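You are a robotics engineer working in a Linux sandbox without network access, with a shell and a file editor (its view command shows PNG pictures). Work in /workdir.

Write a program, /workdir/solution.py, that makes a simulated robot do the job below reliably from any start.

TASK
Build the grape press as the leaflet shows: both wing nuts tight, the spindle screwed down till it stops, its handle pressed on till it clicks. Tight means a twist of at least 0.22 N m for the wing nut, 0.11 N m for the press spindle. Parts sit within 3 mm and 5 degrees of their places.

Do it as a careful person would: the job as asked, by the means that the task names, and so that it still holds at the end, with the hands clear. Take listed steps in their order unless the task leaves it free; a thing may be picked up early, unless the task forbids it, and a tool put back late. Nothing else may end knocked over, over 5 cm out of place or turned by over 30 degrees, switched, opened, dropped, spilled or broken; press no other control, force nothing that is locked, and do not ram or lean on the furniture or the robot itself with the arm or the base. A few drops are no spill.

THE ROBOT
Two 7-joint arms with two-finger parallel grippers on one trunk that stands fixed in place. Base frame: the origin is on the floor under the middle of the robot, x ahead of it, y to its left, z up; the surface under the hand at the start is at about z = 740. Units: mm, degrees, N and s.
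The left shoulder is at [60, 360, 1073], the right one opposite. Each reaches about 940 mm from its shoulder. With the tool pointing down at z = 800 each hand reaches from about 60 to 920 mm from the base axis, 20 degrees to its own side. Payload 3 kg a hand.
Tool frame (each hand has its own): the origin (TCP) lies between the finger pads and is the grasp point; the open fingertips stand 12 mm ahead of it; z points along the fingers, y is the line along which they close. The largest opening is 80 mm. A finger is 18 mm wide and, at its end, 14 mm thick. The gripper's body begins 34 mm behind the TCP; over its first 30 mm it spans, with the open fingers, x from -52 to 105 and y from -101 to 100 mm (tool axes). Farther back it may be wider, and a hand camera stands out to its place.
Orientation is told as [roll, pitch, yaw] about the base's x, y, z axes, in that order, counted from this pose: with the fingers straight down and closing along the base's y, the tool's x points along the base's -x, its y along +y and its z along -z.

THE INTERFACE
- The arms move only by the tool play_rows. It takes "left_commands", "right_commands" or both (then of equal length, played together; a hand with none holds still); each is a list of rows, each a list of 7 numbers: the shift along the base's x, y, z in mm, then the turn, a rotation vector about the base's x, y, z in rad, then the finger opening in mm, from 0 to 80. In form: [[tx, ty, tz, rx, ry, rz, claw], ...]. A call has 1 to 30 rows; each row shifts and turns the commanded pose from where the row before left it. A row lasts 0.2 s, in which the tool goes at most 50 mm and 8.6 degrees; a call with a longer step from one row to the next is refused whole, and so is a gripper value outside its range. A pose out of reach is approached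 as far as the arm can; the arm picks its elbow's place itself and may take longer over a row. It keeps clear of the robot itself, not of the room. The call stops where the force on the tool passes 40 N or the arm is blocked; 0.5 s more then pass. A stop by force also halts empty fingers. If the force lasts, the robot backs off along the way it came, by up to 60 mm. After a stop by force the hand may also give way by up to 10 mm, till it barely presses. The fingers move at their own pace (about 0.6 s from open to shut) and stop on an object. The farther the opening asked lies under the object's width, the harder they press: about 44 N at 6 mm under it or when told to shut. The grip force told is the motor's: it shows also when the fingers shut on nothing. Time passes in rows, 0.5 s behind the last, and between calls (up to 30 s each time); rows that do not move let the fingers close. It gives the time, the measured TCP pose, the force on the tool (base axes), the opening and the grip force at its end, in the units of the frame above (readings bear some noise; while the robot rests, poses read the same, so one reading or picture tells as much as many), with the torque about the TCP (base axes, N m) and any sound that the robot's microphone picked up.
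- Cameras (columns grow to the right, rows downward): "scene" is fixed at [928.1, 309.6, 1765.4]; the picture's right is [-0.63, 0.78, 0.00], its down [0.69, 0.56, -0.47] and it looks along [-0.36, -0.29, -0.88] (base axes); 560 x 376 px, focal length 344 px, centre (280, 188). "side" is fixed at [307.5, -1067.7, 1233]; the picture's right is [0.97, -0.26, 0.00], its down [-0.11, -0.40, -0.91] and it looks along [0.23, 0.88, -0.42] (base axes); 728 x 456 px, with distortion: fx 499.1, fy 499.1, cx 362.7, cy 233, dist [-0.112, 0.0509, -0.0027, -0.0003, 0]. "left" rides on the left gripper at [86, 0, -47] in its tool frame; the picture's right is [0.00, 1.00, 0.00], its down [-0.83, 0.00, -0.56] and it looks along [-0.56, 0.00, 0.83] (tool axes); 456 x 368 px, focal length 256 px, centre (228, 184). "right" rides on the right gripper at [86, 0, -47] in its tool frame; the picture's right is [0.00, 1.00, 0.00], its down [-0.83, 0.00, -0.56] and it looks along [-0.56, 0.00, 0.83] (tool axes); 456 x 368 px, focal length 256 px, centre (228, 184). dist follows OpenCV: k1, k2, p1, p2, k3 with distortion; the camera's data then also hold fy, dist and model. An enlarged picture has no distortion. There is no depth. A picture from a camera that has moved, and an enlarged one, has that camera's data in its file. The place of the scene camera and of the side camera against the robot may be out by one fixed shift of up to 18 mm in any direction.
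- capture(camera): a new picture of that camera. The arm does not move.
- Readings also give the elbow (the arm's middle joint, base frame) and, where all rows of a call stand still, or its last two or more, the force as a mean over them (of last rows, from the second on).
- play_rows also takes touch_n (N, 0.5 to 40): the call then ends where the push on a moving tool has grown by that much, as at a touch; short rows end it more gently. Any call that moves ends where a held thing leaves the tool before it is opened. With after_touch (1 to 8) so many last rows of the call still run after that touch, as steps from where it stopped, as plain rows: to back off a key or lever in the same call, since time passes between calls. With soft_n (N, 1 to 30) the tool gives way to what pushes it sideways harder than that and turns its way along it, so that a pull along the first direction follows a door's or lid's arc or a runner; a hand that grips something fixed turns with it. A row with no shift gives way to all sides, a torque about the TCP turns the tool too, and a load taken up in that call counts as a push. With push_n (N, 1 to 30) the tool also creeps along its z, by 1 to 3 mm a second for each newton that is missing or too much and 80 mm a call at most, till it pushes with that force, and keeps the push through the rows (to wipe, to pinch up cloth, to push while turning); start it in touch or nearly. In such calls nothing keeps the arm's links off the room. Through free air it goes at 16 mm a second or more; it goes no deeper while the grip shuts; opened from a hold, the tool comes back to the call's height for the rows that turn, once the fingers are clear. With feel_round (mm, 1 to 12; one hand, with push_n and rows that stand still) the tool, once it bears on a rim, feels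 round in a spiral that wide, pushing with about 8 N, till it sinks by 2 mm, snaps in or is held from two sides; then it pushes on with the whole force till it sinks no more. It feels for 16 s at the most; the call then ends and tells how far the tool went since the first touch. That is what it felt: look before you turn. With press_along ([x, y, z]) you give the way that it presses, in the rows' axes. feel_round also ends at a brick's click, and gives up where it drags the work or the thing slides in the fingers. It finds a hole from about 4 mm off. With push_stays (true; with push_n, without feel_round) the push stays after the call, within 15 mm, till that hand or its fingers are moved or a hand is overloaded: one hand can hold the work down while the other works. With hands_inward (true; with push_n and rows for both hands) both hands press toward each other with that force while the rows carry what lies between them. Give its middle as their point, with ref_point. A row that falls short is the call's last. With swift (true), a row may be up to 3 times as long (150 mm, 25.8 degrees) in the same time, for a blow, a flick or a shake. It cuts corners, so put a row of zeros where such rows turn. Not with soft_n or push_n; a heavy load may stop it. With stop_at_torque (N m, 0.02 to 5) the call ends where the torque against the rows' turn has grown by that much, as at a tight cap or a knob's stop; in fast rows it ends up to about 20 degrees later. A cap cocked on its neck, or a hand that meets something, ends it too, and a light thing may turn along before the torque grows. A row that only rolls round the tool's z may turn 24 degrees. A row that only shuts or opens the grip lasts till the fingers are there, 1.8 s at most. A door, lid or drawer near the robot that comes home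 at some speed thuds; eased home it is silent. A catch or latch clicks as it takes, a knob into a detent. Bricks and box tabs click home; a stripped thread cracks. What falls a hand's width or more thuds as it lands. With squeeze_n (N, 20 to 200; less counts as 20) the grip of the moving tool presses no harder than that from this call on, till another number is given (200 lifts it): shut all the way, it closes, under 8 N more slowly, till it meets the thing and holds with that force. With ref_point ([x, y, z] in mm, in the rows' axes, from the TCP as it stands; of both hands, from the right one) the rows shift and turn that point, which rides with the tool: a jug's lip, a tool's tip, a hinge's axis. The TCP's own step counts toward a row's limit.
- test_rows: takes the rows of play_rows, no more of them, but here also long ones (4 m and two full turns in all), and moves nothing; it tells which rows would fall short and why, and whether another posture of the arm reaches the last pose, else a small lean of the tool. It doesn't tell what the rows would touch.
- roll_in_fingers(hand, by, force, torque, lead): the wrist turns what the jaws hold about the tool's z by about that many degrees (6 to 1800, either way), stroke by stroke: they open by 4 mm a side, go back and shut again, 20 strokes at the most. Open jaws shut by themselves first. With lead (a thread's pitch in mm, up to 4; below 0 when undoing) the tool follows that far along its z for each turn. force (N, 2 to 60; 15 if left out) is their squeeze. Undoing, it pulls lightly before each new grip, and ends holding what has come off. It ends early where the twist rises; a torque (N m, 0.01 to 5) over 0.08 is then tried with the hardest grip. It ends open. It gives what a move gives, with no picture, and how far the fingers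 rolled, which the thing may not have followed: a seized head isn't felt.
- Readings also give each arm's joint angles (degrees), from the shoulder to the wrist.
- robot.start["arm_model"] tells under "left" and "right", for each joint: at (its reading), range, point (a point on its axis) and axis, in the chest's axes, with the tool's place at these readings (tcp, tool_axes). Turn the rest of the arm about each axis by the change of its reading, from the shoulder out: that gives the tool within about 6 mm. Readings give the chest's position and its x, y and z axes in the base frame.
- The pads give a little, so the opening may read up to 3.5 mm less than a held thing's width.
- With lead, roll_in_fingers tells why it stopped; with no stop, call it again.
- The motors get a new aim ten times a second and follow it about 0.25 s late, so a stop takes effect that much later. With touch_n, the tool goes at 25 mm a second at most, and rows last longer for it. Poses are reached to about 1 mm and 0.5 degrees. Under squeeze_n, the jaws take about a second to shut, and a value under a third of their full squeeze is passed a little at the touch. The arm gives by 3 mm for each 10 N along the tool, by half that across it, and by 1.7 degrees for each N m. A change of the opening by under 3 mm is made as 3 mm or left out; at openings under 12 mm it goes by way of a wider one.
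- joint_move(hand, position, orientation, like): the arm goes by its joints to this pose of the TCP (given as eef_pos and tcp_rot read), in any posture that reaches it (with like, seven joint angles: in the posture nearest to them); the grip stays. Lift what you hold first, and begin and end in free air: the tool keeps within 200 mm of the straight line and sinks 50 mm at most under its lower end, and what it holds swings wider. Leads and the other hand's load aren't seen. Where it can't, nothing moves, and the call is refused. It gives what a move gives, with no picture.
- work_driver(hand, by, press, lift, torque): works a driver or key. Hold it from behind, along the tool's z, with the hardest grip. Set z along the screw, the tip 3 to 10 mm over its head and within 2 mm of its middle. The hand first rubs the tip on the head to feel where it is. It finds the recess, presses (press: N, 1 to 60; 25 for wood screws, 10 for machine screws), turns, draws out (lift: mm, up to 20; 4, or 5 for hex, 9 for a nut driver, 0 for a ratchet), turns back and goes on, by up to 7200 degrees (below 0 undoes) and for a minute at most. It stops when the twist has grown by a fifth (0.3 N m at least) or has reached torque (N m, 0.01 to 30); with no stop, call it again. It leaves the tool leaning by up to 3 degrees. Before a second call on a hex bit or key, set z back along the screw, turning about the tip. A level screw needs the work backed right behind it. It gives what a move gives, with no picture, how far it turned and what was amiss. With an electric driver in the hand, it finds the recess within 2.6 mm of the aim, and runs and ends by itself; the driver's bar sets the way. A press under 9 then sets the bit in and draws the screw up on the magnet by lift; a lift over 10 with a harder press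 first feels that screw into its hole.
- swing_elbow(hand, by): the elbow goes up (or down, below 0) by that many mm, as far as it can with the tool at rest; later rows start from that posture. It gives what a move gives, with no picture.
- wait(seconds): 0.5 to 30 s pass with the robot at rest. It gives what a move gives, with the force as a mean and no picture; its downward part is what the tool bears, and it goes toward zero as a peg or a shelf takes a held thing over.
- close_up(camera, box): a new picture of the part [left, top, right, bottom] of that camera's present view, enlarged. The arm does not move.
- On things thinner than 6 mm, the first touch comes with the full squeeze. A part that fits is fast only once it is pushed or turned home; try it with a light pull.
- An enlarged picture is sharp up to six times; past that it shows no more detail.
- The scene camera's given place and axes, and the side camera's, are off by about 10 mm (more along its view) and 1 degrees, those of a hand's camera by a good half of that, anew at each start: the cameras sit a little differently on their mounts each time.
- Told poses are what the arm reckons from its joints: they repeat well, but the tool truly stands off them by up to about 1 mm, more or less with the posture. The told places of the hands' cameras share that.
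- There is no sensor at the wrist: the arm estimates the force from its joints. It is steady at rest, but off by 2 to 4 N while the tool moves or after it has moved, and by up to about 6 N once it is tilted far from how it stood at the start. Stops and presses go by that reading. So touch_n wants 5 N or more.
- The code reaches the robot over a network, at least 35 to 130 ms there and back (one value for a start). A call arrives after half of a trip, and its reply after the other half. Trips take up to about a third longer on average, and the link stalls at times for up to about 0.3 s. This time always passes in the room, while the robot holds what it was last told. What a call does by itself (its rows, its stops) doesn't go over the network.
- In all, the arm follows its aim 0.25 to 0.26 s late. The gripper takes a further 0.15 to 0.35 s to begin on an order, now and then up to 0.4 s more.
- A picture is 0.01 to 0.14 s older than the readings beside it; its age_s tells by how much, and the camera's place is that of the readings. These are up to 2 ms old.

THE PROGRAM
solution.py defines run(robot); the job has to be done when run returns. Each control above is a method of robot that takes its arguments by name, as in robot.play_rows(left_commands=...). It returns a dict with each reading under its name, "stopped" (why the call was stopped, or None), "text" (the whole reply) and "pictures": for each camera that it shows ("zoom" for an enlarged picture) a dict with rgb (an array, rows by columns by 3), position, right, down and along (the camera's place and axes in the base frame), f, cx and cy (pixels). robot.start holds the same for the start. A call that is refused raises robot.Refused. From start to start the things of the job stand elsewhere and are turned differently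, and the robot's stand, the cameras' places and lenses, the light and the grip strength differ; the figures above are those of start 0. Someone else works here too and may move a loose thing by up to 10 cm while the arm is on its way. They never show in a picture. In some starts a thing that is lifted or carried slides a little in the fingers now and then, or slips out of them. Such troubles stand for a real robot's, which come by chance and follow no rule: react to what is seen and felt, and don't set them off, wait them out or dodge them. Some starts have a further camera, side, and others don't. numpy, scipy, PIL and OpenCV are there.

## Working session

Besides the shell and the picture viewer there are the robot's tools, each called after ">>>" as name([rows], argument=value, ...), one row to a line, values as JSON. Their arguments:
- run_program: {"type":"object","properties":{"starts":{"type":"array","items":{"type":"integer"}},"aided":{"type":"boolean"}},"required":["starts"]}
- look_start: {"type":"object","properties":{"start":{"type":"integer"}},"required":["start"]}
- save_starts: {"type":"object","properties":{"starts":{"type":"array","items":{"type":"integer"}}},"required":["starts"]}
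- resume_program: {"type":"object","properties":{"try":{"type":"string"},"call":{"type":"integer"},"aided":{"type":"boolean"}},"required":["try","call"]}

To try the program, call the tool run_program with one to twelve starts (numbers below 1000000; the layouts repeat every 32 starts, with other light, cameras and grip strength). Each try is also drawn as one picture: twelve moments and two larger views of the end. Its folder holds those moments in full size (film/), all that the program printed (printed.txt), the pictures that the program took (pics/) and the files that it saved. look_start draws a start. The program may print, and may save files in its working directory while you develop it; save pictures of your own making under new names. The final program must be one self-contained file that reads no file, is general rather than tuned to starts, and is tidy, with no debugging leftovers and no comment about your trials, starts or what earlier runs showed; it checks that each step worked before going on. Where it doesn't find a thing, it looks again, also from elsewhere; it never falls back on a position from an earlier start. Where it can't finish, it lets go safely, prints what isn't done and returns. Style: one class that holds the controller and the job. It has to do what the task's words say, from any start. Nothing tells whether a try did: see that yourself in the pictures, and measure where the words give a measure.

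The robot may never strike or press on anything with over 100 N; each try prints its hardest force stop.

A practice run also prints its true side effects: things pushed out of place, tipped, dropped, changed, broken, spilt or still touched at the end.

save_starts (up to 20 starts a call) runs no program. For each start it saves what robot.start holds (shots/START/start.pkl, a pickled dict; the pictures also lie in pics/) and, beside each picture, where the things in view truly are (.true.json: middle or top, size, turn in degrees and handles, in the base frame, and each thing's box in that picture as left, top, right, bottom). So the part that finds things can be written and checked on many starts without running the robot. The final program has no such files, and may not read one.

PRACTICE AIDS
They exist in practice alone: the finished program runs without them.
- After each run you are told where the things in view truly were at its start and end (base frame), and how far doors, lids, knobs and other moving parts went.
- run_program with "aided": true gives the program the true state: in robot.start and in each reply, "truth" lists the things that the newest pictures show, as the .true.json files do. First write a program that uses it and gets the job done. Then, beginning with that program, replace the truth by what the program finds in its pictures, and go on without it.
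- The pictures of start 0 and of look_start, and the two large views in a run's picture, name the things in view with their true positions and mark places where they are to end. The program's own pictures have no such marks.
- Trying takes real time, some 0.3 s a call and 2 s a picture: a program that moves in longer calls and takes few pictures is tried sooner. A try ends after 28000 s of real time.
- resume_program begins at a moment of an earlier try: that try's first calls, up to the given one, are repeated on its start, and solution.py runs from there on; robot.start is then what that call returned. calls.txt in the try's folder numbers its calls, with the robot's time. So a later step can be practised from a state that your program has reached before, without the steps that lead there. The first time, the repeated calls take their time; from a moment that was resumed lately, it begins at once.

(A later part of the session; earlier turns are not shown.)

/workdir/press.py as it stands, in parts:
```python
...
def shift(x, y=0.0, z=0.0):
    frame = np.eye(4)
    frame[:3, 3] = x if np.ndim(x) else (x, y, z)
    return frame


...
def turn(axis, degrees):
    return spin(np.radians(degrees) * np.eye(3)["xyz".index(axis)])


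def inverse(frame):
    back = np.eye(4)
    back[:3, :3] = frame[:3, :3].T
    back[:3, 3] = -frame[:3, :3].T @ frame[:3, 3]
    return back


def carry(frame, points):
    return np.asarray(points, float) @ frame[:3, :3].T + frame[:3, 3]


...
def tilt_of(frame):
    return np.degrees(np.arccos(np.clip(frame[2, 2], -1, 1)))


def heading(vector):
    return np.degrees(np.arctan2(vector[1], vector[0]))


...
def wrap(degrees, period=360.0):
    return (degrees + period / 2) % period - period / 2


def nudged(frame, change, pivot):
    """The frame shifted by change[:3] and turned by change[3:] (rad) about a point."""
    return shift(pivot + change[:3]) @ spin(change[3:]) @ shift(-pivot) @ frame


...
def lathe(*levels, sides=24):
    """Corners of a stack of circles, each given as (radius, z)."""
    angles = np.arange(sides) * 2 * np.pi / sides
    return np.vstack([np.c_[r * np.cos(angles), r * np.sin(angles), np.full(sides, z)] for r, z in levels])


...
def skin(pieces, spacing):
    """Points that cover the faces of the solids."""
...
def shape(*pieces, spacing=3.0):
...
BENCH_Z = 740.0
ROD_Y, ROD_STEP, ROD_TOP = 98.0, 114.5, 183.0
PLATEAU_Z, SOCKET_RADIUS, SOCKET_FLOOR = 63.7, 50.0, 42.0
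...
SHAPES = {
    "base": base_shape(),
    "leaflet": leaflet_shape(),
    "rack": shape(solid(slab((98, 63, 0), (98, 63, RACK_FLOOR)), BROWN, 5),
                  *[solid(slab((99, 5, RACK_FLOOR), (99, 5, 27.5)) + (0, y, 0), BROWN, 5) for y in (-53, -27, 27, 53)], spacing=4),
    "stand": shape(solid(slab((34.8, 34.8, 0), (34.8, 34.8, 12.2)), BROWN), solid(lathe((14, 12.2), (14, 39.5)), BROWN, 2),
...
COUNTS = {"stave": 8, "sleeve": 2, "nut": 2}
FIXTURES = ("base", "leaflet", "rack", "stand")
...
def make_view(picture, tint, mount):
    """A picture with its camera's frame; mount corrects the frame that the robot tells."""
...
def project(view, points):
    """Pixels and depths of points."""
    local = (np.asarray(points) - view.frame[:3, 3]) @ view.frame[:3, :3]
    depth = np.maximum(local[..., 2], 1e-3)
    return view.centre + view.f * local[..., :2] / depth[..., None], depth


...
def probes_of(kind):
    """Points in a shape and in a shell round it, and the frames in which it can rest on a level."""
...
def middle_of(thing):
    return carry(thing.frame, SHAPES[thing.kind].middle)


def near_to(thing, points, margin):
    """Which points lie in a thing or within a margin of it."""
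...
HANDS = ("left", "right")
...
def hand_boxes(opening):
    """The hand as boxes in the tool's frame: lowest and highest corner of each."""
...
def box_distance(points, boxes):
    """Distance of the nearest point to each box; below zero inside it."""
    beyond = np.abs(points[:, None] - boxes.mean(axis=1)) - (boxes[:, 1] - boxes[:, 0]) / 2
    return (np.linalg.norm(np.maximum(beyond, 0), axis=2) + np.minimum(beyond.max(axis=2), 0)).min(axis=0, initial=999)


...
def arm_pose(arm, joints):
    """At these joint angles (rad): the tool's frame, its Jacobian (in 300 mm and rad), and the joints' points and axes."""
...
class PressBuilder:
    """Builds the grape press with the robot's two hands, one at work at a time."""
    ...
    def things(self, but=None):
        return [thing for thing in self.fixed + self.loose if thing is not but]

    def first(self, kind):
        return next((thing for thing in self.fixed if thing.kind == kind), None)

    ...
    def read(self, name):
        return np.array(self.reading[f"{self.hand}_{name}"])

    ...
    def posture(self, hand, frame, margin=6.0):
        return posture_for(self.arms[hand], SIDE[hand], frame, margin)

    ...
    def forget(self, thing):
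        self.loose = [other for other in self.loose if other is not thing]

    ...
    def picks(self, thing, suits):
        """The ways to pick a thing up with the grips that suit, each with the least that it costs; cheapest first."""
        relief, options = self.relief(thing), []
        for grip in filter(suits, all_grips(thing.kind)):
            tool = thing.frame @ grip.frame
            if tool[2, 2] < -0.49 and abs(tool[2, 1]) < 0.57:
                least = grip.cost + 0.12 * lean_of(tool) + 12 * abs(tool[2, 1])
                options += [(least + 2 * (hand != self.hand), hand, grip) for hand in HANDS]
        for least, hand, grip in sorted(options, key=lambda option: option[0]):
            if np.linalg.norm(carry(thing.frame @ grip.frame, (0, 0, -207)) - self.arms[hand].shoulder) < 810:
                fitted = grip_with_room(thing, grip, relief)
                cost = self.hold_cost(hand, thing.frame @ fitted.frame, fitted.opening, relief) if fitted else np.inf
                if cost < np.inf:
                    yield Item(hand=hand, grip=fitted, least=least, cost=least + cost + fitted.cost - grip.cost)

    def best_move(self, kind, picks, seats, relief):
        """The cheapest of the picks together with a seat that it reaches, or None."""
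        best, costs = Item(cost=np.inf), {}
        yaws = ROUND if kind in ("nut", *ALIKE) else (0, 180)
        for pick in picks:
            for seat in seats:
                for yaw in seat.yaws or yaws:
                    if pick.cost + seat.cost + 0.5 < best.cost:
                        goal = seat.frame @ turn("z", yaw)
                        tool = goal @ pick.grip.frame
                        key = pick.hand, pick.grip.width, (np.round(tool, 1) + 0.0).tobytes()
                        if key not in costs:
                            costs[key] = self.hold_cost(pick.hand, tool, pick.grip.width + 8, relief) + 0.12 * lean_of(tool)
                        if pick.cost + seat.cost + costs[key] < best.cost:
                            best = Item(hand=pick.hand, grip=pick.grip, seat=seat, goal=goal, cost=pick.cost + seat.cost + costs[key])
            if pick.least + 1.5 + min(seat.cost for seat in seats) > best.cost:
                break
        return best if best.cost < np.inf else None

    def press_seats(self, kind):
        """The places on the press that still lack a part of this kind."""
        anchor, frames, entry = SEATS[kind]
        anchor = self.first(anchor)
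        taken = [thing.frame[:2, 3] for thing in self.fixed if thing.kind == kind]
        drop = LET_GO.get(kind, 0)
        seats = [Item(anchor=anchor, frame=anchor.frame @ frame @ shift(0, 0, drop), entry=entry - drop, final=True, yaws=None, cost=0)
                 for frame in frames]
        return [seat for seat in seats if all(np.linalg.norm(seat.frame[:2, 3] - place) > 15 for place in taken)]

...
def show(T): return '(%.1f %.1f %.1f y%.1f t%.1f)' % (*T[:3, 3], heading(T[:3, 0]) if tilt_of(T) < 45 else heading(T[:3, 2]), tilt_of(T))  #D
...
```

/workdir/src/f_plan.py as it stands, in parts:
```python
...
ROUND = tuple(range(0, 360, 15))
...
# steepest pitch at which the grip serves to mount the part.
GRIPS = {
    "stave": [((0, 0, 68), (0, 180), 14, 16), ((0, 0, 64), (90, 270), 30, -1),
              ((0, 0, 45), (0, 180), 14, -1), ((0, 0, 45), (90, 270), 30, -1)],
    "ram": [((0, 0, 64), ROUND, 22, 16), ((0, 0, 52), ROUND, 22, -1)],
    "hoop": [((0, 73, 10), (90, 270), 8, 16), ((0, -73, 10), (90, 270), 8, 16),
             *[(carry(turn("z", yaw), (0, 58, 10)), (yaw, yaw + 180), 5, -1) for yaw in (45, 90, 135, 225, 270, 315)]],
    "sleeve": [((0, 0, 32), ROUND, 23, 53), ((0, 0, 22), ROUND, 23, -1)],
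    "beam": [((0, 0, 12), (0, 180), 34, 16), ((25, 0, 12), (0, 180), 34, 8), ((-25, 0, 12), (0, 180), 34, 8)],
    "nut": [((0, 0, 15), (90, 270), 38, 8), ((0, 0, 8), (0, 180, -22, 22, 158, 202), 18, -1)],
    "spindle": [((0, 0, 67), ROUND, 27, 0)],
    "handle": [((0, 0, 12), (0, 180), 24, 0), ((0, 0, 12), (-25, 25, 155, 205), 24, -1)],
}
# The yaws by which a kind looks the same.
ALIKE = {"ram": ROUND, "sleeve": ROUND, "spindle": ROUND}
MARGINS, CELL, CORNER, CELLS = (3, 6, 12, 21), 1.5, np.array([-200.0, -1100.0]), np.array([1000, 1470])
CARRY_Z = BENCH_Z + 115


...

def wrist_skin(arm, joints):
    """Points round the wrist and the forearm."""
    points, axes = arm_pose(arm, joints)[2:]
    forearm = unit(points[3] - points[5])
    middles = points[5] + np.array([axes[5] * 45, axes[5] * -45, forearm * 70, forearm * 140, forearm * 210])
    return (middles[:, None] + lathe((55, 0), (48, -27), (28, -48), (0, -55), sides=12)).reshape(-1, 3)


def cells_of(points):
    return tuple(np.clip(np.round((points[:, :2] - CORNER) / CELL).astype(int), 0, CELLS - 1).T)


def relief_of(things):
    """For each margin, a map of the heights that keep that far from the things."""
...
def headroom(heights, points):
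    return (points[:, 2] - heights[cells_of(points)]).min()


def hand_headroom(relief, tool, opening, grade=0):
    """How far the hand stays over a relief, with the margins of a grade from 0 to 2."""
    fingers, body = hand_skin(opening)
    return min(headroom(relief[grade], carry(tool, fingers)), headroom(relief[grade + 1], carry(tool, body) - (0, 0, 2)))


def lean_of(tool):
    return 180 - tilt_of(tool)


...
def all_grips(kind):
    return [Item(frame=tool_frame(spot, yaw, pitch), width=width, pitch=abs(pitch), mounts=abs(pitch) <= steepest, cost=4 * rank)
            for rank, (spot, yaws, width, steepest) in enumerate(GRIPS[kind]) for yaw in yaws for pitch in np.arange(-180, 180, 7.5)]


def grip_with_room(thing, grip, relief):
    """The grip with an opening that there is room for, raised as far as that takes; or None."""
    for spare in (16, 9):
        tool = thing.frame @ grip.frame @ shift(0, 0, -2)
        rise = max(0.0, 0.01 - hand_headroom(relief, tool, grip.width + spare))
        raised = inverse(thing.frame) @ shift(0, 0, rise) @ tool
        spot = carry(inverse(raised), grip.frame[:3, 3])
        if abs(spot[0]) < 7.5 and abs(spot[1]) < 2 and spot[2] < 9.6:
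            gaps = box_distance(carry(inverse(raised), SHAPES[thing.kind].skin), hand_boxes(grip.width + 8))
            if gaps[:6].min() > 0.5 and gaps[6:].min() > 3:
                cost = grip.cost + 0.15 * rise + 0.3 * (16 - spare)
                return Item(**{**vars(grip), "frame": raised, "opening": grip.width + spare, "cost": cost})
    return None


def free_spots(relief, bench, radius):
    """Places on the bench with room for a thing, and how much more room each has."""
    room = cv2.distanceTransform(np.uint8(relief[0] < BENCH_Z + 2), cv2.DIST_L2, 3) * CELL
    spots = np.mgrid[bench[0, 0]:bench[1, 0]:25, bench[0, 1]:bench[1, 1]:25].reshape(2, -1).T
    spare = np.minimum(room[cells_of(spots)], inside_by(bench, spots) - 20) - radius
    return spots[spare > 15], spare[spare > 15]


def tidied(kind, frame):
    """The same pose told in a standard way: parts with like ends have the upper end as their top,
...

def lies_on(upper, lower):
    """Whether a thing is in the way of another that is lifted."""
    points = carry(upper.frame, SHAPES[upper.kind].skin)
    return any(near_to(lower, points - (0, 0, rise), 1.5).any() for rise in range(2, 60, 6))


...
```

```bash
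cd /workdir
python - <<'EOF'
import re
p='src/f_plan.py'; s=open(p).read()
a=s.index('GRIPS = {'); b=s.index('# The yaws by which')
s=s[:a]+'''GRIPS = {
    "stave": [((0, 0, 68), (0, 180), 14, 16), ((0, 0, 64), (90, 270), 30, -1),
              *[((0, 0, z), yaws, width, -1) for z in (45, 22, 6) for yaws, width in (((0, 180), 14), ((90, 270), 30))],
              ((0, 0, 86), (90, 270), 30, -1)],
    "ram": [((0, 0, 64), ROUND, 22, 16), ((0, 0, 46), ROUND, 22, -1)],
    "hoop": [((0, 73, 10), (90, 270), 8, 16), ((0, -73, 10), (90, 270), 8, 16),
             *[(carry(turn("z", yaw), (0, 58, 10)), (yaw, yaw + 180), 5, -1) for yaw in (45, 90, 135, 225, 270, 315)]],
    "sleeve": [((0, 0, 32), ROUND, 23, 53), ((0, 0, 20), ROUND, 23, -1)],
    "beam": [((0, 0, 12), (0, 180), 34, 16), ((25, 0, 12), (0, 180), 34, 8), ((-25, 0, 12), (0, 180), 34, 8),
             *[((x, 0, 12), (0, 180), 34, -1) for x in (50, -50, 80, -80)]],
    "nut": [((0, 0, 15), (90, 270), 38, 8), ((0, 0, 9), (0, 180, -25, 25, 155, 205), 18, 8),
            *[((x, 0, 14), (0, 180), 4, -1) for x in (19, -19)]],
    "spindle": [((0, 0, 67), ROUND, 27, 53), ((0, 0, 42), ROUND, 13, -1), ((0, 0, 20), ROUND, 13, -1)],
    "handle": [((0, 0, 12), (0, 180), 24, 0), ((0, 0, 12), (-25, 25, 155, 205), 24, -1),
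               *[((x, 0, 12), (0, 180), width, -1) for x, width in ((27, 8), (-27, 8), (49, 14), (-49, 14))]],
}
'''+s[b:]
a=s.index('def grip_with_room'); b=s.index('def free_spots')
s=s[:a]+'''def hand_passes(frame, kind, grip, opening):
    """Whether the open hand can come straight down to a grip on a thing, and leave it so."""
    points = carry(frame, SHAPES[kind].skin[::2])
    boxes, back = hand_boxes(opening), inverse(frame @ grip)
    return all(box_distance(carry(back, points - (0, 0, rise)), boxes).min() > 0.5 for rise in (8, 20, 35, 55))


def grip_with_room(thing, grip, relief):
    """The grip with an opening that there is room for, raised as far as that takes; or None."""
    for spare in (16, 9):
        tool = thing.frame @ grip.frame @ shift(0, 0, -2)
        rise = max(0.0, 0.01 - hand_headroom(relief, tool, grip.width + spare))
        raised = inverse(thing.frame) @ shift(0, 0, rise) @ tool
        spot = carry(inverse(raised), grip.frame[:3, 3])
        if abs(spot[0]) < 7.5 and abs(spot[1]) < 2 and spot[2] < 9.6:
            gaps = box_distance(carry(inverse(raised), SHAPES[thing.kind].skin), hand_boxes(grip.width + 3))
            if gaps[:6].min() > 0 and gaps[6:].min() > 3 and hand_passes(thing.frame, thing.kind, raised, grip.width + spare):
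                cost = grip.cost + 0.15 * rise + 0.3 * (16 - spare)
                return Item(**{**vars(grip), "frame": raised, "opening": grip.width + spare, "cost": cost})
    return None


'''+s[b:]
s=s.replace('cost=4 * rank)','cost=4 * min(rank, 1 + rank / 3))')
a=s.index('def lies_on')
s=s[:a]+'''def skin_of(thing):
    return carry(thing.frame, SHAPES[thing.kind].skin)


def neighbours(thing, others, reach):
    """Those of the others that come within a reach of a thing, nearest first."""
    tree = cKDTree(skin_of(thing))
    gaps = [tree.query(skin_of(other), distance_upper_bound=reach)[0].min() for other in others]
    return [others[k] for k in np.argsort(gaps) if gaps[k] < reach and others[k] is not thing]


def catches_on(points, other, margin):
    """Whether points that are lifted straight up come within a margin of a thing that they are now clear of."""
    points = points[~near_to(other, points, margin + 1)]
    return any(near_to(other, points + (0, 0, rise), margin).any() for rise in range(5, 75, 5))


def slides_free(points, slide, others):
    """Whether points slide without going into any of the things."""
    for other in others:
        clear = points[~near_to(other, points, -0.5)]
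        if any(near_to(other, clear + share * slide, -1.0).any() for share in (0.15, 0.4, 0.7, 1.0)):
            return False
    return True


def ways_out(thing, fixed, loose):
    """Level slides, shortest first, after which a thing can be lifted clear of all that hangs over it."""
    points, near = skin_of(thing)[::2], neighbours(thing, fixed, 60)
    if not any(catches_on(points, other, 2.5) for other in near):
        return [np.zeros(3)]
    others = near + neighbours(thing, loose, 60)
    slides = (length * turn("z", yaw)[:3, 0] for length in (8, 16, 28, 44, 64) for yaw in range(0, 360, 30))
    return list(islice((slide for slide in slides if not any(catches_on(points + slide, other, 4) for other in near)
                        and slides_free(points, slide, others)), 4))


# The steps of the leaflet.  For each kind: its places on the base, the thing that it is laid to, how high
# over its place it first meets the press, and how high the straight way down ends.
BEAM_Z = ROD_STEP + 36
RAM_TOP = PLATEAU_Z + 83
STEPS = {
    "stave": Item(places=[turn("z", 22.5 + 45 * k) @ shift(SOCKET_RADIUS, 0, SOCKET_FLOOR) @ turn("z", 90) for k in range(8)],
                  guide="base", entry=PLATEAU_Z - SOCKET_FLOOR, stop=0),
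    "ram": Item(places=[shift(0, 0, PLATEAU_Z)], guide="base", entry=SOCKET_FLOOR + 95 - PLATEAU_Z, stop=0),
    "hoop": Item(places=[shift(0, 0, SOCKET_FLOOR + 79) @ turn("z", 90)], guide="base", entry=16, stop=0),
    "sleeve": Item(places=[shift(0, y, ROD_STEP) for y in (-ROD_Y, ROD_Y)], guide="base", entry=ROD_TOP - ROD_STEP, stop=6.5),
    "beam": Item(places=[shift(0, 0, BEAM_Z) @ turn("z", 90)], guide="base", entry=ROD_TOP - BEAM_Z, stop=0),
    "nut": Item(places=[shift(0, y, BEAM_Z + 18) for y in (-ROD_Y, ROD_Y)], guide="base", entry=ROD_TOP - BEAM_Z - 18, stop=8),
    "spindle": Item(places=[shift(0, 0, RAM_TOP)], guide="beam", entry=BEAM_Z + 24 - RAM_TOP, stop=16.3),
    "handle": Item(places=[shift(0, 0, RAM_TOP + 74) @ turn("z", 90)], guide="beam", entry=12, stop=1.5),
}
# For the parts that are screwed: the height, width and opening of the grip, the thread's pitch, the turn
# of a stroke, and the twist (N m) to end with.
THREADS = {"nut": Item(spot=13.5, width=18, opening=47, pitch=1.3, stroke=180, torque=0.55),
           "spindle": Item(spot=67, width=27, opening=38, pitch=4.0, stroke=270, torque=0.25)}


def sits(kind, frame, place, rise=0.0):
    """Whether a part sits on its place, or over it by up to a rise."""
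    local = inverse(place) @ tidied(kind, frame)
    yaw = wrap(heading(local[:, 0]), 180) * (kind in ("stave", "hoop", "beam"))
    return np.hypot(*local[:2, 3]) < 2.8 and -2.8 < local[2, 3] < rise + 2.8 and max(tilt_of(local), abs(yaw)) < 5
'''
open(p,'w').write(s)
EOF
cat > src/h_job.py <<'EOF'

    # Planning.

    def hold_cost(self, hand, tool, opening, relief, stroke=0):
        """What it costs to have a hand at a frame, to turn it there by a stroke and to lift it; inf where it can't be."""
        if lean_of(tool) > 61 or hand_headroom(relief, tool, opening) < -0.6:
            return np.inf
        joints = self.posture(hand, tool)
        if joints is None or headroom(relief[-1], wrist_skin(self.arms[hand], joints)) < 0:
            return np.inf
        if any(self.posture(hand, shift(0, 0, rise) @ tool) is None for rise in (90, max(0, 1000 - tool[2, 3]))):
            return np.inf
        turned = joints if not stroke else self.posture(hand, nudged(tool, np.radians([0, 0, 0, 0, 0, -stroke]), tool[:3, 3]))
        if turned is None or abs(turned[6] - joints[6]) > np.pi:
            return np.inf
        limits = np.degrees(np.abs(self.arms[hand].limits - np.array([joints, turned])[..., None]).min(axis=(0, 2)))
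        strain = max(0, 25 - (limits - (0, 0, 0, 20, 0, 0, 0)).min())
        return 3 * sum(hand_headroom(relief, tool, opening, grade) < -0.6 for grade in (1, 2)) + 0.2 * strain

    def picks(self, thing, suits, relief, slides):
        """The ways to pick a thing up with the grips that suit, each with the least that it costs; cheapest first."""
        if thing is self.held:
            yield from [Item(hand=self.hand, grip=thing.grip, slide=np.zeros(3), least=0, cost=0)] * bool(suits(thing.grip))
            return
        options = []
        for grip in filter(suits, all_grips(thing.kind)):
            tool = thing.frame @ grip.frame
            if tool[2, 2] < -0.49 and abs(tool[2, 1]) < 0.57:
                least = grip.cost + 0.12 * lean_of(tool) + 12 * abs(tool[2, 1])
                options += [(least + 2 * (hand != self.hand), hand, grip) for hand in HANDS
                            if np.linalg.norm(carry(tool, (0, 0, -207)) - self.arms[hand].shoulder) < 810]
        for least, hand, grip in sorted(options, key=lambda option: option[0]):
            fitted = grip_with_room(thing, grip, relief)
            cost = self.hold_cost(hand, thing.frame @ fitted.frame, fitted.opening, relief) if fitted else np.inf
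            for slide in slides * bool(cost < np.inf):
                if not slide.any() or self.hold_cost(hand, shift(slide) @ thing.frame @ fitted.frame, grip.width, relief) < np.inf:
                    yield Item(hand=hand, grip=fitted, slide=slide, least=least, cost=least + cost + fitted.cost - grip.cost)
                    break

    def best_move(self, kind, picks, seats, relief):
        """The cheapest of the picks together with a seat that it reaches, or None."""
        best, costs = Item(cost=np.inf), {}
        for pick in picks if seats else ():
            if pick.least + 1.5 + min(seat.cost for seat in seats) > best.cost:
                break
            opening = pick.grip.width + 9
            for seat in seats * hand_passes(seats[0].frame, kind, pick.grip.frame, opening):
                for yaw in seat.yaws:
                    goal = seat.frame @ turn("z", yaw)
                    tool = goal @ pick.grip.frame
                    least = pick.cost + seat.cost + 0.12 * lean_of(tool)
                    if least + 0.5 < best.cost:
                        key = pick.hand, opening, (np.round(tool, 1) + 0.0).tobytes()
                        if key not in costs:
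                            costs[key] = self.hold_cost(pick.hand, tool, opening - 1, relief, seat.stroke)
                        if least + costs[key] < best.cost:
                            best = Item(**{**vars(pick), "seat": seat, "goal": goal, "cost": least + costs[key]})
        return best if best.cost < np.inf else None

    def open_places(self, kind):
        """The places on the press that still lack a part of this kind."""
        taken = [thing.frame[:2, 3] for thing in self.fixed if thing.kind == kind]
        places = [self.first("base").frame @ place for place in STEPS[kind].places]
        return [place for place in places if all(np.linalg.norm(place[:2, 3] - other) > 15 for other in taken)]

    def press_to_come(self, kind):
        """The parts that the press will have gained when the last one of a kind is due."""
        kinds = list(STEPS)[:list(STEPS).index(kind) + (kind in COUNTS)]
        return [Item(kind=earlier, frame=place) for earlier in kinds for place in self.open_places(earlier)]

    def press_seats(self, kind):
        step = STEPS[kind]
        return [Item(place=place, frame=place @ shift(0, 0, step.stop), entry=step.entry - step.stop, cost=0,
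                     yaws=ROUND if kind in ("nut", *ALIKE) else (0, 180), stroke=FIRST_STROKE * (kind in THREADS))
                for place in self.open_places(kind)]

    def bench_seats(self, thing, rest):
        """Free places on the bench where a thing can rest so, and from where a hand can take it on to the press."""
        body, base = SHAPES[thing.kind], self.first("base").frame[:3, 3]
        relief = relief_of(self.things(thing) + self.press_to_come(thing.kind))
        places = self.open_places(thing.kind)
        spans = {hand: min(np.linalg.norm((place[:3, 3] - self.arms[hand].shoulder)[:2]) for place in places) for hand in HANDS}
        hands = [hand for hand in HANDS if spans[hand] < max(720, min(spans.values()) + 1)]
        middle = carry(rest, body.middle) * (1, 1, 0)
        spots, spare = free_spots(relief, self.bench, np.linalg.norm((carry(rest, body.corners) - middle)[:, :2], axis=1).max())
        reaches = np.array([np.linalg.norm(spots - self.arms[hand].shoulder[:2], axis=1) for hand in hands])
        strain = np.abs(reaches - 540).min(axis=0)
        from_press, from_here = (np.linalg.norm(spots - point[:2], axis=1) for point in (base, thing.frame[:3, 3]))
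        costs = (0.1 * np.maximum(100 - spare, 0) + 0.006 * (from_press + from_here) + 0.02 * np.maximum(strain - 60, 0)
                 + 0.1 * np.maximum(230 - from_press, 0) + 1000 * ((strain > 200) | (from_here < 40)))
        seats, onward = [], [grip for grip in all_grips(thing.kind) if grip.mounts and grip.pitch == 0][:2]
        while len(seats) < 100 and costs.min(initial=1000) < 1000:
            spot, shoulder = spots[costs.argmin()], self.arms[hands[reaches[:, costs.argmin()].argmin()]].shoulder
            inward = heading(shoulder[:2] - spot) - heading(rest[:, 2])
            for yaw in (0, -35, 35, -70, 70) if tilt_of(rest) > 30 else range(0, 360, 30):
                frame = shift(*spot, BENCH_Z) @ turn("z", inward + yaw) @ shift(-middle) @ rest
                tight = min(sum(hand_headroom(relief, frame @ grip.frame, grip.width + 16, grade) < -3 for grade in range(3))
                            for grip in onward) if tilt_of(rest) < 30 else abs(yaw) / 70
                if tight < 3:
                    seats.append(Item(place=None, frame=frame, entry=0, cost=costs.min() + 4 * tight, yaws=(0,), stroke=0))
            costs[np.linalg.norm(spots - spot, axis=1) < 90] = 1000
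        return seats

    def plan(self, thing, mount):
        """The next move for a thing: to its place if that is asked for and can be, else to where it is better to take.
        None where it can't be picked up."""
        kind, relief = thing.kind, self.relief(thing)
        slides = ways_out(thing, self.fixed, self.loose) if thing is not self.held else []
        if mount:
            move = self.best_move(kind, self.picks(thing, lambda grip: grip.mounts, relief, slides), self.press_seats(kind), relief)
            if move:
                return move
        rests = [tidied(kind, rest) for rest in probes_of(kind).rests if kind != "spindle" or 60 < tilt_of(rest) < 95]
        nearest = max(rests, key=lambda rest: rest[2, :3] @ thing.frame[2, :3])
        for rest in sorted((rest for rest in rests if rest is nearest or tilt_of(rest) < tilt_of(thing.frame) - 45), key=tilt_of):
            picks = list(islice(self.picks(thing, lambda grip: lean_of(rest @ grip.frame) < 61 and abs((rest @ grip.frame)[2, 1]) < 0.57,
                                           relief, slides), 12))
            move = picks and self.best_move(kind, picks, self.bench_seats(thing, rest), relief)
            if move:
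                return move
        return None

    def ease_of(self, thing, others):
        """The least that it costs to pick a thing up from among some others."""
        picks = self.picks(thing, lambda grip: True, relief_of(others), ways_out(thing, self.fixed, []))
        return min((pick.cost for pick in islice(picks, 10)), default=np.inf)

    def gets_shut_in(self, thing):
        """Whether the growing press will make a part much harder to pick up."""
        if thing.shut_in is None:
            later = self.ease_of(thing, self.fixed + self.press_to_come(thing.kind))
            thing.shut_in = later > 9 and later >= self.ease_of(thing, self.fixed) + 4
        return thing.shut_in

    def move_toward(self, thing, due, depth=2):
        """The thing to move, with its move, so as to get on with a thing: itself, or what is in its way.  Or None."""
        close = neighbours(thing, self.loose, 110)
        in_way = [other for other in neighbours(thing, close, 60) if catches_on(skin_of(thing), other, 0)]
        if not in_way:
            move = self.plan(thing, thing.kind == due)
            if move:
                return thing, move
            if self.ease_of(thing, self.fixed) < np.inf:
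                in_way = sorted(close, key=lambda other: self.ease_of(thing, [one for one in self.things(thing) if one is not other]))
        return next(filter(None, (self.move_toward(other, due, depth - 1) for other in in_way * (depth > 0))), None)

    def next_move(self, due):
        """The thing to move next, with its move, while parts of a kind are due.  Or None."""
        parts = [thing for thing in self.loose if thing.kind == due]
        for thing in sorted(filter(self.gets_shut_in, self.loose), key=lambda thing: thing.kind != due):
            option = self.move_toward(thing, due)
            if option:
                return option
        options = list(filter(None, (self.move_toward(thing, due, 0) for thing in parts if tilt_of(thing.frame) < 20)))
        if options:
            return min(options, key=lambda option: option[1].cost + 5 * (option[1].hand != self.hand) + 30 * (option[1].seat.place is None))
        return next(filter(None, (self.move_toward(thing, due, depth) for depth in (0, 2) for thing in parts)), None)
EOF
sed -i 's/^THREADS = /FIRST_STROKE = 50\nTHREADS = /' src/f_plan.py
python - <<'EOF'
p='/workdir/src/f_plan.py'; s=open(p).read()
s=s.replace('''# For the parts that are screwed: the height, width and opening of the grip, the thread's pitch, the turn
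# of a stroke, and the twist (N m) to end with.
FIRST_STROKE = 50
''','''# A thread is started by this turn in the grip that brought the part.
FIRST_STROKE = 50
# For the parts that are screwed: the height, width and opening of the grip, the thread's pitch, the turn
# of a stroke, and the twist (N m) to end with.
''')
open(p,'w').write(s)
EOF
cat > tmp/plan1.py <<'EOF'
from loadS import *
class R: pass
def make(n):
    r=R(); r.start=pickle.load(open(f'/workdir/shots/{n}/start.pkl','rb'))
    j=PressBuilder(r); things,j.bench=pickle.load(open(f'/workdir/data/found{n}.pkl','rb'))
    b=np.reshape(j.bench,(-1,2)); j.bench=np.array([b.min(0),b.max(0)])
    for t in things: t.frame=tidied(t.kind,t.frame); t.resting=getattr(t,'resting',True); t.shut_in=None
    j.fixed=[t for t in things if t.kind in FIXTURES]; j.loose=[t for t in things if t.kind not in FIXTURES]; j.lowest=CARRY_Z
    return j
def draw(j,name,marks=()):
    r=relief_of(j.things())[0]; im=cv2.applyColorMap(np.uint8(np.clip((r-740)*1.3,0,255)),cv2.COLORMAP_TURBO)
    for mark in marks: c=cells_of(middle_of(mark)[None]); cv2.circle(im,(int(c[1][0]),int(c[0][0])),20,(255,255,255),1)
    lo,hi=np.array(cells_of(j.bench)).T
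    cv2.imwrite(name,im[lo[0]:hi[0],lo[1]:hi[1]][::-1,::-1])
if __name__=='__main__':
  for n in map(int,sys.argv[1:]):
    j=make(n); out=[]; T=time.time()
    for kind in STEPS:
        for _ in range(16):
            c=[t for t in j.loose if t.kind==kind]
            if not c: break
            t=time.time(); o=j.next_move(kind); t=time.time()-t
            if not o:
                out.append(kind+' NONE'+show(inverse(j.first('base').frame)@c[0].frame)); draw(j,f'none{n}{kind}.png',c); pickle.dump((j.fixed,j.loose),open(f'none{n}{kind}.pkl','wb'))
                j.forget(c[0]); j.fixed.append(Item(kind=kind,frame=j.open_places(kind)[0])); continue
            thing,m=o; j.hand=m.hand; final=m.seat.place is not None
            s=thing.kind[:3]+('' if final else '>')+' %s%d/%d'%(m.hand[0].upper(),lean_of(thing.frame@m.grip.frame),lean_of(m.goal@m.grip.frame))+('c%d'%m.cost if m.cost>(15 if final else 30) else '')+('(%.0fs)'%t if t>6 else '')+('s%d'%np.linalg.norm(m.slide) if m.slide.any() else '')
            thing.frame=tidied(thing.kind,m.goal); thing.resting=True; thing.shut_in=None
            if final: j.forget(thing); j.fixed.append(thing); thing.frame=m.seat.place
            if s[5:] not in('0/0','7/7','14/14','15/15'): out.append(s)
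        else: out.append('LOOP')
    print(n,'%.0fs'%(time.time()-T),'; '.join(out),flush=True)
EOF
python -c "import dev" && cd tmp && rm -f none*; export OMP_NUM_THREADS=1; (timeout 560 python plan1.py 0 1 2 3 4 5 6 7 8 9 10 11 > a.txt 2>&1 &  timeout 560 python plan1.py 12 14 15 17 18 19 22 25 26 27 28 30 > b.txt 2>&1; wait); cat a.txt b.txt
```

```text
0 17s sle R15/15c15; sle L22/22c16; spi> R20/0; nut> R29/29; spi R30/52c16
1 24s sta L7/7c15; sta> R18/60c32; sle L7/7(8s); spi R30/52c16
2 160s sta L0/0(6s); sle> R7/7(6s); sle> R0/0; sle> R0/0; nut> R0/0; nut> R0/0; nut> R0/0; nut> R0/0; nut> R0/0; nut> R0/0; nut> R0/0; nut> R0/0; nut> R0/0; nut> R0/0; nut> R0/0; nut> R0/0; LOOP; nut> R0/0; nut> R0/0; nut> R0/0; nut> R0/0; nut> R0/0; nut> R0/0; nut> R0/0; nut> R0/0; nut> R0/0; nut> R0/0; nut> R0/0; nut> R0/0; nut> R0/0; nut> R0/0; nut> R0/0; nut> R0/0; LOOP; spi> R16/16; sle R0/0(6s); nut> R22/22; spi> R6/6; spi R30/52; han> R22/22
3 38s sle> L7/7; sta> L0/0; sta> L0/0; sta> L0/0; sta> L0/0; sta> L0/0; sta> L0/0; sta> L0/0; sta> L0/0; LOOP; sle L0/0(11s); spi> R6/8; spi R38/45
4 42s sta> L7/7; sle R6/7(10s); sle L0/0(7s); spindle NONE(101.3 -23.8 3.4 y-87.7 t82.2); han> L14/14
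5 30s sta> L7/7; spi> R0/0; sle R0/0(8s); sle R44/45; nut NONE(193.6 -69.9 -0.3 y122.9 t0.0); spi> R0/0; spi L38/45
6 32s ram> R0/0s44; sta R7/7c17; sta R7/7c17; sle R2/0(10s); spi> R11/29; spi R30/52
7 34s sta R0/0(6s); sle> L37/37; ram> L0/0; sta> L7/7; sta> L37/52; sle L0/0(7s); spi R30/52
8 30s sta> L22/22; sta> L30/30s8; sle L22/22c17; spi R30/52
9 20s sle> L7/7; spi R53/29
10 36s sta L7/7s8; sta> R37/52; sle R0/0(7s); beam NONE(-105.8 27.7 -0.0 y91.1 t0.0); spi L30/52
11 24s sta R7/7(6s); sta> L30/59; sta> L30/60; sle> L60/59s8; spi R30/52
12 29s sta R15/15c15; sta> R7/7; sta> R30/59c35; ram L7/7s8; spi> R8/6; sle R0/0(6s); spi> R0/0; spi> R0/0; spi> R0/0; spi> R0/0; spi> R0/0; spi> R0/0; spi> R0/0; spi> R0/0; spi> R0/0; spi> R0/0; spi> R0/0; spi> R0/0; spi> R0/0; spi> R0/0; spi> R0/0; spi> R0/0; LOOP
14 26s sta L7/7c16; sta> L7/7s8; ram> L0/0; sta> L23/60; sta> L45/45c30; sta> L45/45; sle R0/0(6s); nut> R30/30; spi R30/52c17
15 32s spi> R2/15; sle L0/0(12s); bea L0/0s16; spi R30/52
17 32s sta> R0/0; sta> R29/59c36; sle R15/15(11s); nut R7/7c18; spi L38/45c17
18 29s nut> L0/0; sta L14/15; sta L7/7c15; spi> R12/6; sle R0/0(10s); sle L3/0; spi R30/52; han R1/0
19 32s sta> L0/0; sta> L30/30; spi> R2/21; sle R0/0(10s); spi R30/52
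22 28s sle> R0/0; sta> L0/0; sta> L30/59; ram L15/15s16; hoop NONE(65.1 -223.3 -1.2 y2.6 t0.0); sle L0/0(7s); nut NONE(220.1 -107.7 -1.2 y101.6 t0.0); spi> R1/21; spi R30/52
25 26s sle> L45/45; spi> R0/0; sle R7/7(6s); nut> R15/15; spi R30/52
26 31s sta> L0/0; sta> L15/15; sta> L37/52; spi> R2/0; sle L0/0(11s); spi R30/52; han> R22/22s8
27 20s sta> R22/22; sta> L30/30; sta> L0/0; sta> L30/59; sle L22/22; spi R53/29c15
28 27s sle R0/0(9s); spi> L1/6; spi L30/52
30 24s sle> R15/15; hoo L7/7s8; sle L0/0(9s); spi> R1/0; spi L30/52
```

```bash
cd /workdir/tmp && cat > why.py <<'EOF'
from plan1 import *
from collections import Counter
def why(j,thing,others):
    relief=relief_of(others); c=Counter(); ok=[]
    for g in all_grips(thing.kind):
        tool=thing.frame@g.frame
        if not(tool[2,2]<-0.49 and abs(tool[2,1])<0.57): continue
        f=grip_with_room(thing,g,relief)
        if not f: c['room']+=1; continue
        tool=thing.frame@f.frame
        for h in HANDS:
            J=j.posture(h,tool)
            if J is None: c['reach']+=1
            elif headroom(relief[-1],wrist_skin(j.arms[h],J))<0: c['wrist']+=1
            elif j.hold_cost(h,tool,f.opening,relief)==np.inf: c['lift']+=1
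            else: c['ok']+=1; ok.append((h[0],round(lean_of(tool)),np.round(g.frame[:3,3]).tolist(),g.width))
    return dict(c),ok[:4]
def crop(j,thing,half=170):
    r=relief_of(j.things())[0]; im=cv2.applyColorMap(np.uint8(np.clip((r-740)*2,0,255)),cv2.COLORMAP_TURBO)
    c=np.array(cells_of(middle_of(thing)[None]))[:,0]; k=int(half/1.5)
    cv2.circle(im,(int(c[1]),int(c[0])),2,(255,255,255),-1)
    return im[c[0]-k:c[0]+k,c[1]-k:c[1]+k][::-1,::-1].copy()
if __name__=='__main__':
    ims=[]
    for a in sys.argv[1:]:
        n,kind=a.split(':'); j=make(int(n))
        for t in j.loose:
            if t.kind==kind and (kind!='stave' or tilt_of(t.frame)>5):
                print(n,kind,show(t.frame),'base',show(j.first('base').frame),[s.round().tolist() for s in ways_out(t,j.fixed,j.loose)],'all',why(j,t,j.things(t)),'fixed',why(j,t,j.fixed)[0],'later',why(j,t,j.fixed+j.press_to_come(kind))[0])
                im=crop(j,t); cv2.putText(im,a,(3,14),0,.5,(255,255,255),1); ims.append(im)
    while len(ims)%4: ims.append(0*ims[0])
    cv2.imwrite('m.png',np.vstack([np.hstack(ims[i:i+4]) for i in range(0,len(ims),4)]))
EOF
OMP_NUM_THREADS=1 python why.py 2:stave 4:spindle 5:nut 10:beam 22:hoop 22:nut 12:spindle
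```

```text
2 stave (496.4 340.4 754.7 y-99.0 t90.1) base (637.6 100.2 740.4 y0.0 t0.0) [[0.0, 0.0, 0.0]] all ({'room': 136}, []) fixed {'room': 136} later {'room': 136}
4 spindle (737.9 75.8 743.9 y-87.7 t82.2) base (636.7 99.6 740.5 y-0.0 t0.0) [[0.0, 0.0, 0.0]] all ({'room': 474}, []) fixed {'room': 474} later {'room': 474}
5 nut (537.4 -66.9 740.0 y31.6 t0.0) base (686.9 -50.2 740.3 y-0.1 t0.0) [[0.0, 0.0, 0.0]] all ({'room': 167, 'ok': 68, 'reach': 4, 'lift': 2}, [('l', 30, [0.0, 0.0, 9.0], 18), ('r', 30, [0.0, 0.0, 9.0], 18), ('l', 22, [0.0, 0.0, 9.0], 18), ('r', 22, [0.0, 0.0, 9.0], 18)]) fixed {'room': 142, 'ok': 104, 'reach': 15, 'lift': 5} later {'room': 166, 'ok': 57, 'reach': 14, 'lift': 5}
5 nut (880.5 -120.4 740.0 y122.8 t0.0) base (686.9 -50.2 740.3 y-0.1 t0.0) [[0.0, 0.0, 0.0]] all ({'room': 82, 'reach': 238, 'wrist': 6}, []) fixed {'room': 82, 'reach': 238, 'wrist': 6} later {'room': 104, 'reach': 198, 'wrist': 2}
10 beam (432.0 27.8 740.0 y91.2 t0.0) base (537.8 0.4 740.0 y0.1 t0.0) [[-28.0, 0.0, 0.0], [-32.0, -55.0, 0.0]] all ({'room': 238}, []) fixed {'room': 238} later {'room': 238}
22 hoop (700.3 -124.2 740.0 y2.6 t0.0) base (635.6 99.2 741.2 y-0.1 t0.0) [[0.0, 0.0, 0.0]] all ({'room': 182, 'reach': 78, 'ok': 75, 'wrist': 21, 'lift': 6}, [('r', 15, [0.0, 73.0, 10.0], 8), ('r', 8, [0.0, 73.0, 10.0], 8), ('r', 15, [0.0, 73.0, 10.0], 8), ('r', 22, [0.0, 73.0, 10.0], 8)]) fixed {'room': 144, 'reach': 118, 'ok': 109, 'wrist': 21, 'lift': 8} later {'room': 146, 'reach': 116, 'ok': 109, 'wrist': 19, 'lift': 8}
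22 nut (855.5 -8.8 740.0 y101.5 t0.0) base (635.6 99.2 741.2 y-0.1 t0.0) [[0.0, 0.0, 0.0]] all ({'room': 80, 'reach': 246, 'wrist': 2}, []) fixed {'room': 71, 'reach': 264, 'wrist': 2} later {'room': 73, 'reach': 260, 'wrist': 2}
22 nut (450.9 122.0 740.0 y179.7 t0.0) base (635.6 99.2 741.2 y-0.1 t0.0) [[0.0, 0.0, 0.0]] all ({'room': 160, 'ok': 74, 'reach': 12, 'lift': 2}, [('l', 22, [0.0, 0.0, 15.0], 38), ('l', 15, [0.0, 0.0, 15.0], 38), ('l', 8, [0.0, 0.0, 15.0], 38), ('l', 8, [0.0, 0.0, 15.0], 38)]) fixed {'room': 111, 'ok': 164, 'reach': 19, 'lift': 3} later {'room': 133, 'ok': 122, 'reach': 18, 'lift': 2}
12 spindle (774.0 -394.1 762.6 y-172.5 t98.5) base (587.7 -149.3 741.0 y0.1 t0.0) [[0.0, 0.0, 0.0]] all ({'room': 456, 'reach': 14, 'ok': 9, 'lift': 1}, [('r', 15, [0.0, 0.0, 42.0], 13), ('r', 17, [0.0, 0.0, 42.0], 13), ('r', 15, [0.0, 0.0, 42.0], 13), ('r', 7, [0.0, 0.0, 20.0], 13)]) fixed {'room': 315, 'reach': 177, 'ok': 119, 'lift': 10} later {'room': 315, 'reach': 177, 'ok': 113, 'lift': 10, 'wrist': 6}
```

View /workdir/tmp/m.png

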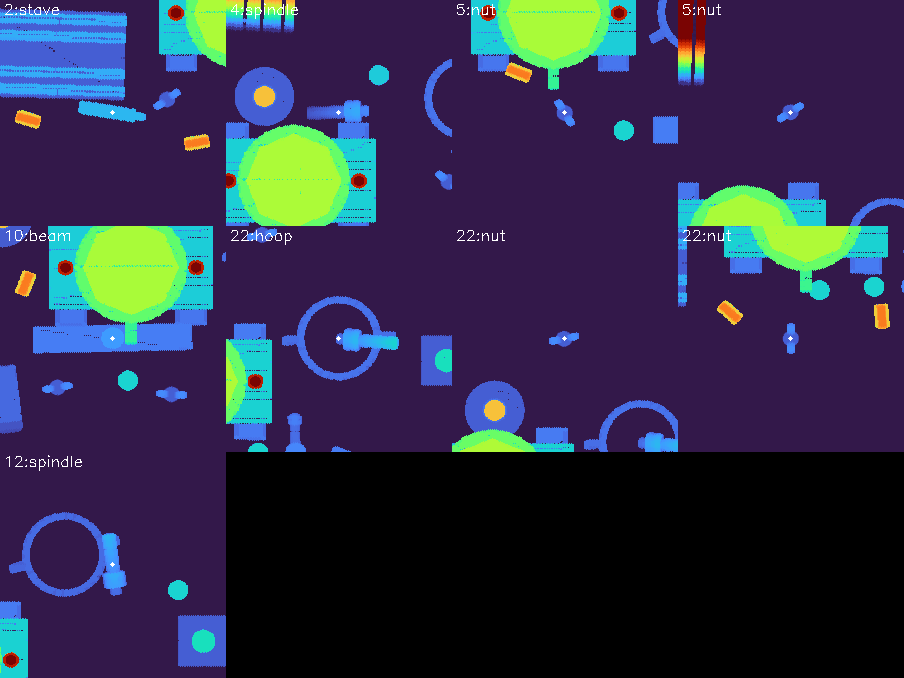

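```bash
cd /workdir/tmp && cat > wr.py <<'EOF'
from plan1 import *
ims=[]
for n in (0,):
    st=pickle.load(open(f'/workdir/shots/{n}/start.pkl','rb')); r=R(); r.start=st; j=PressBuilder(r)
    print({h:(np.round(j.arms[h].points).tolist(),np.round(j.arms[h].axes,2).tolist()) for h in ['right']})
    for cam,sc in (('side',3),('scene',3)):
        v=make_view(st['pictures'][cam],(0,0),np.eye(4))
        im=cv2.resize(v.rgb[...,::-1],None,fx=sc,fy=sc,interpolation=cv2.INTER_CUBIC); allp=[]
        for h in HANDS:
            a=j.arms[h]; J=np.radians(st[h+'_joint angles']); pts=wrist_skin(a,J); P,A=arm_pose(a,J)[2:]
            px=(project(v,pts)[0]+.5)*sc; allp.append(px)
            for p in px: cv2.circle(im,tuple(int(x) for x in p),1,(0,255,0),-1)
            for p in (project(v,np.array(P))[0]+.5)*sc: cv2.circle(im,tuple(int(x) for x in p),4,(0,0,255),-1)
        px=np.vstack(allp); lo=np.maximum(px.min(0)-60,0).astype(int); hi=(px.max(0)+130).astype(int)
        c=im[lo[1]:hi[1],lo[0]:hi[0]]; ims.append(cv2.resize(c,None,fx=900/c.shape[1],fy=900/c.shape[1]))
cv2.imwrite('m.png',np.vstack(ims))
EOF
python wr.py
```

```text
{'right': ([[60.0, -360.0, 1073.0], [60.0, -360.0, 1073.0], [51.0, -361.0, 1389.0], [133.0, -353.0, 1391.0], [510.0, -316.0, 1288.0], [510.0, -316.0, 1288.0], [598.0, -308.0, 1180.0]], [[0.0, 0.0, 1.0], [-0.07, 1.0, 0.0], [-0.03, -0.0, 1.0], [-0.1, 1.0, -0.0], [0.88, 0.09, -0.46], [-0.1, 1.0, -0.0], [-0.0, -0.0, -1.0]])}
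```

View /workdir/tmp/m.png

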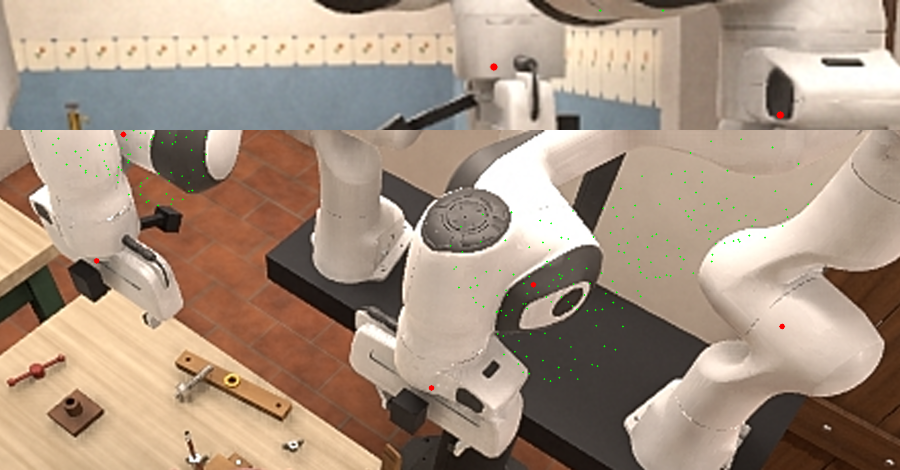

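```bash
cd /workdir && python - <<'EOF'
p='src/f_plan.py'; s=open(p).read()
a=s.index('def wrist_skin'); b=s.index('def cells_of')
s=s[:a]+'''def wrist_skin(arm, joints):
    """Points on the underside of the wrist and of the forearm, which bulges to the robot's middle."""
    points, axes = arm_pose(arm, joints)[2:]
    back, inward = -axes[4] * np.sign(axes[4] @ (points[5] - points[3])), axes[5] * -np.sign(arm.axes[5, 1] * arm.shoulder[1])
    balls = np.array([(0, -15, 52), (0, 30, 52), (0, 70, 54), (60, 90, 42), (120, 92, 36), (180, 65, 42), (225, 25, 55), (270, 0, 60)])
    middles = points[5] + balls[:, :1] * back + balls[:, 1:2] * inward
    return (middles[:, None] + balls[:, 2, None, None] * lathe((1, 0), (0.87, -0.5), (0.5, -0.87), (0, -1), sides=12)).reshape(-1, 3)


'''+s[b:]
open(p,'w').write(s)
EOF
python -c "import dev"; cd tmp; sed -i "s/for n in (0,):/for n in (0,3):/; s/(('side',3),('scene',3))/(('scene',3),)/; s/^    print.*//; s/px.min(0)-60/px.min(0)-10/; s/px.max(0)+130/px.max(0)+20/" wr.py; python wr.py
```

```text
(no output)
```

View /workdir/tmp/m.png

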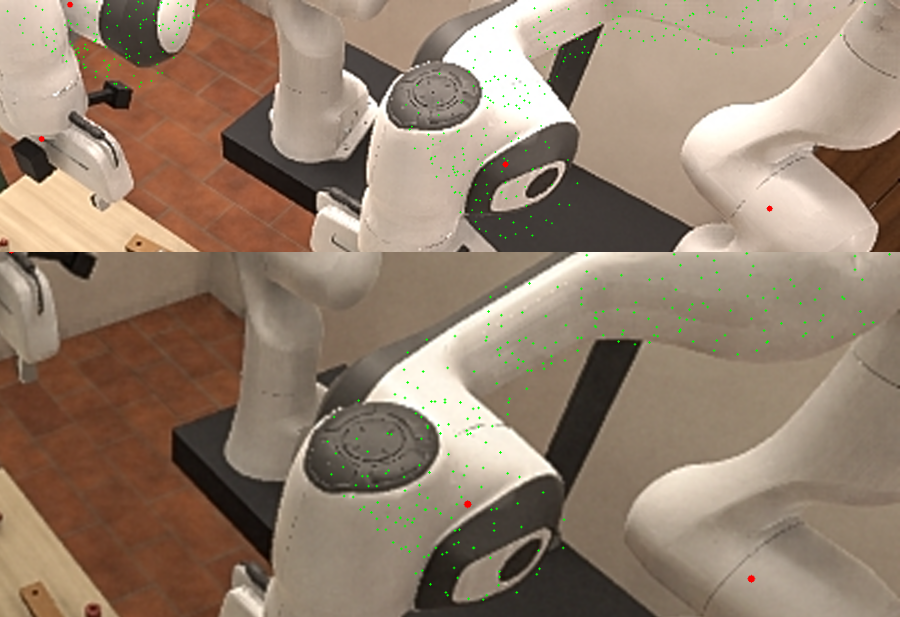

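```bash
cd /workdir/tmp && cat > dbg.py <<'EOF'
from why import *
def upto(n,stop):
    j=make(n); k=0
    for kind in STEPS:
        for _ in range(16):
            c=[t for t in j.loose if t.kind==kind]
            if not c: break
            o=j.next_move(kind)
            if not o:
                j.forget(c[0]); j.fixed.append(Item(kind=kind,frame=j.open_places(kind)[0])); continue
            thing,m=o; j.hand=m.hand; final=m.seat.place is not None
            if not final and stop(thing,kind): 
                k+=1
                print(n,'due',kind,'moves',thing.kind,show(thing.frame),'->',show(m.goal),'shut',thing.shut_in,'open',len(j.open_places(thing.kind)),why(j,thing,j.things(thing))[0])
                if k==3: return j,thing
            thing.frame=tidied(thing.kind,m.goal); thing.resting=True; thing.shut_in=False
            if final: j.forget(thing); j.fixed.append(thing); thing.frame=m.seat.place
    return j,None
for n,kind in ((3,'stave'),(12,'spindle')):
    j,t=upto(n,lambda t,k:t.kind==kind)
    if t:
        rel=j.relief(t); P=list(j.picks(t,lambda g:g.mounts,rel,[np.zeros(3)])); print(len(P),[(p.hand,round(lean_of(t.frame@p.grip.frame))) for p in P[:6]], show(j.first('base').frame))
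        for p in P[:2]:
            for s in j.press_seats(kind):
                print(show(s.frame),hand_passes(s.frame,kind,p.grip.frame,p.grip.width+9),[(round(hand_headroom(rel,T,p.grip.width+8),1),j.posture(p.hand,T) is not None,round(j.hold_cost(p.hand,T,p.grip.width+8,rel),1)) for T in [s.frame@turn('z',y)@p.grip.frame for y in s.yaws[:6]]])
EOF
OMP_NUM_THREADS=1 python dbg.py
```

```text
3 due stave moves stave (711.0 233.8 740.0 y-23.5 t0.0) -> (797.0 306.8 740.0 y175.9 t0.0) shut False open 1 {'room': 263, 'reach': 47, 'ok': 39}
3 due stave moves stave (797.0 306.8 740.0 y175.9 t0.0) -> (797.0 356.8 740.0 y179.8 t0.0) shut False open 1 {'room': 203, 'reach': 119, 'lift': 2, 'ok': 75, 'wrist': 10}
3 due stave moves stave (797.0 356.8 740.0 y179.8 t0.0) -> (797.0 306.8 740.0 y175.9 t0.0) shut False open 1 {'room': 191, 'reach': 135, 'lift': 2, 'ok': 78, 'wrist': 15}
8 [('left', 0), ('left', 0), ('left', 8), ('left', 8), ('left', 8), ('left', 8)] (686.0 49.8 740.3 y0.0 t0.0)
(732.2 68.9 782.3 y112.5 t0.0) True [(np.float64(4.1), False, inf), (np.float64(-27.9), True, inf)]
(732.2 68.9 782.3 y112.5 t0.0) True [(np.float64(-27.9), True, inf), (np.float64(4.1), False, inf)]
12 due hoop moves spindle (774.0 -394.1 762.6 y-172.5 t98.5) -> (644.3 -404.6 746.6 y175.6 t83.4) shut False open 1 {'room': 456, 'reach': 14, 'ok': 9, 'lift': 1}
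12 due spindle moves spindle (644.3 -404.6 746.6 y175.6 t83.4) -> (794.4 -377.3 746.6 y178.6 t83.4) shut False open 1 {'room': 399, 'reach': 75, 'ok': 63}
12 due spindle moves spindle (794.4 -377.3 746.6 y178.6 t83.4) -> (794.4 -377.3 746.6 y178.6 t83.4) shut False open 1 {'room': 396, 'reach': 84, 'ok': 28, 'wrist': 30, 'lift': 2}
0 [] (587.7 -149.3 741.0 y0.1 t0.0)
```

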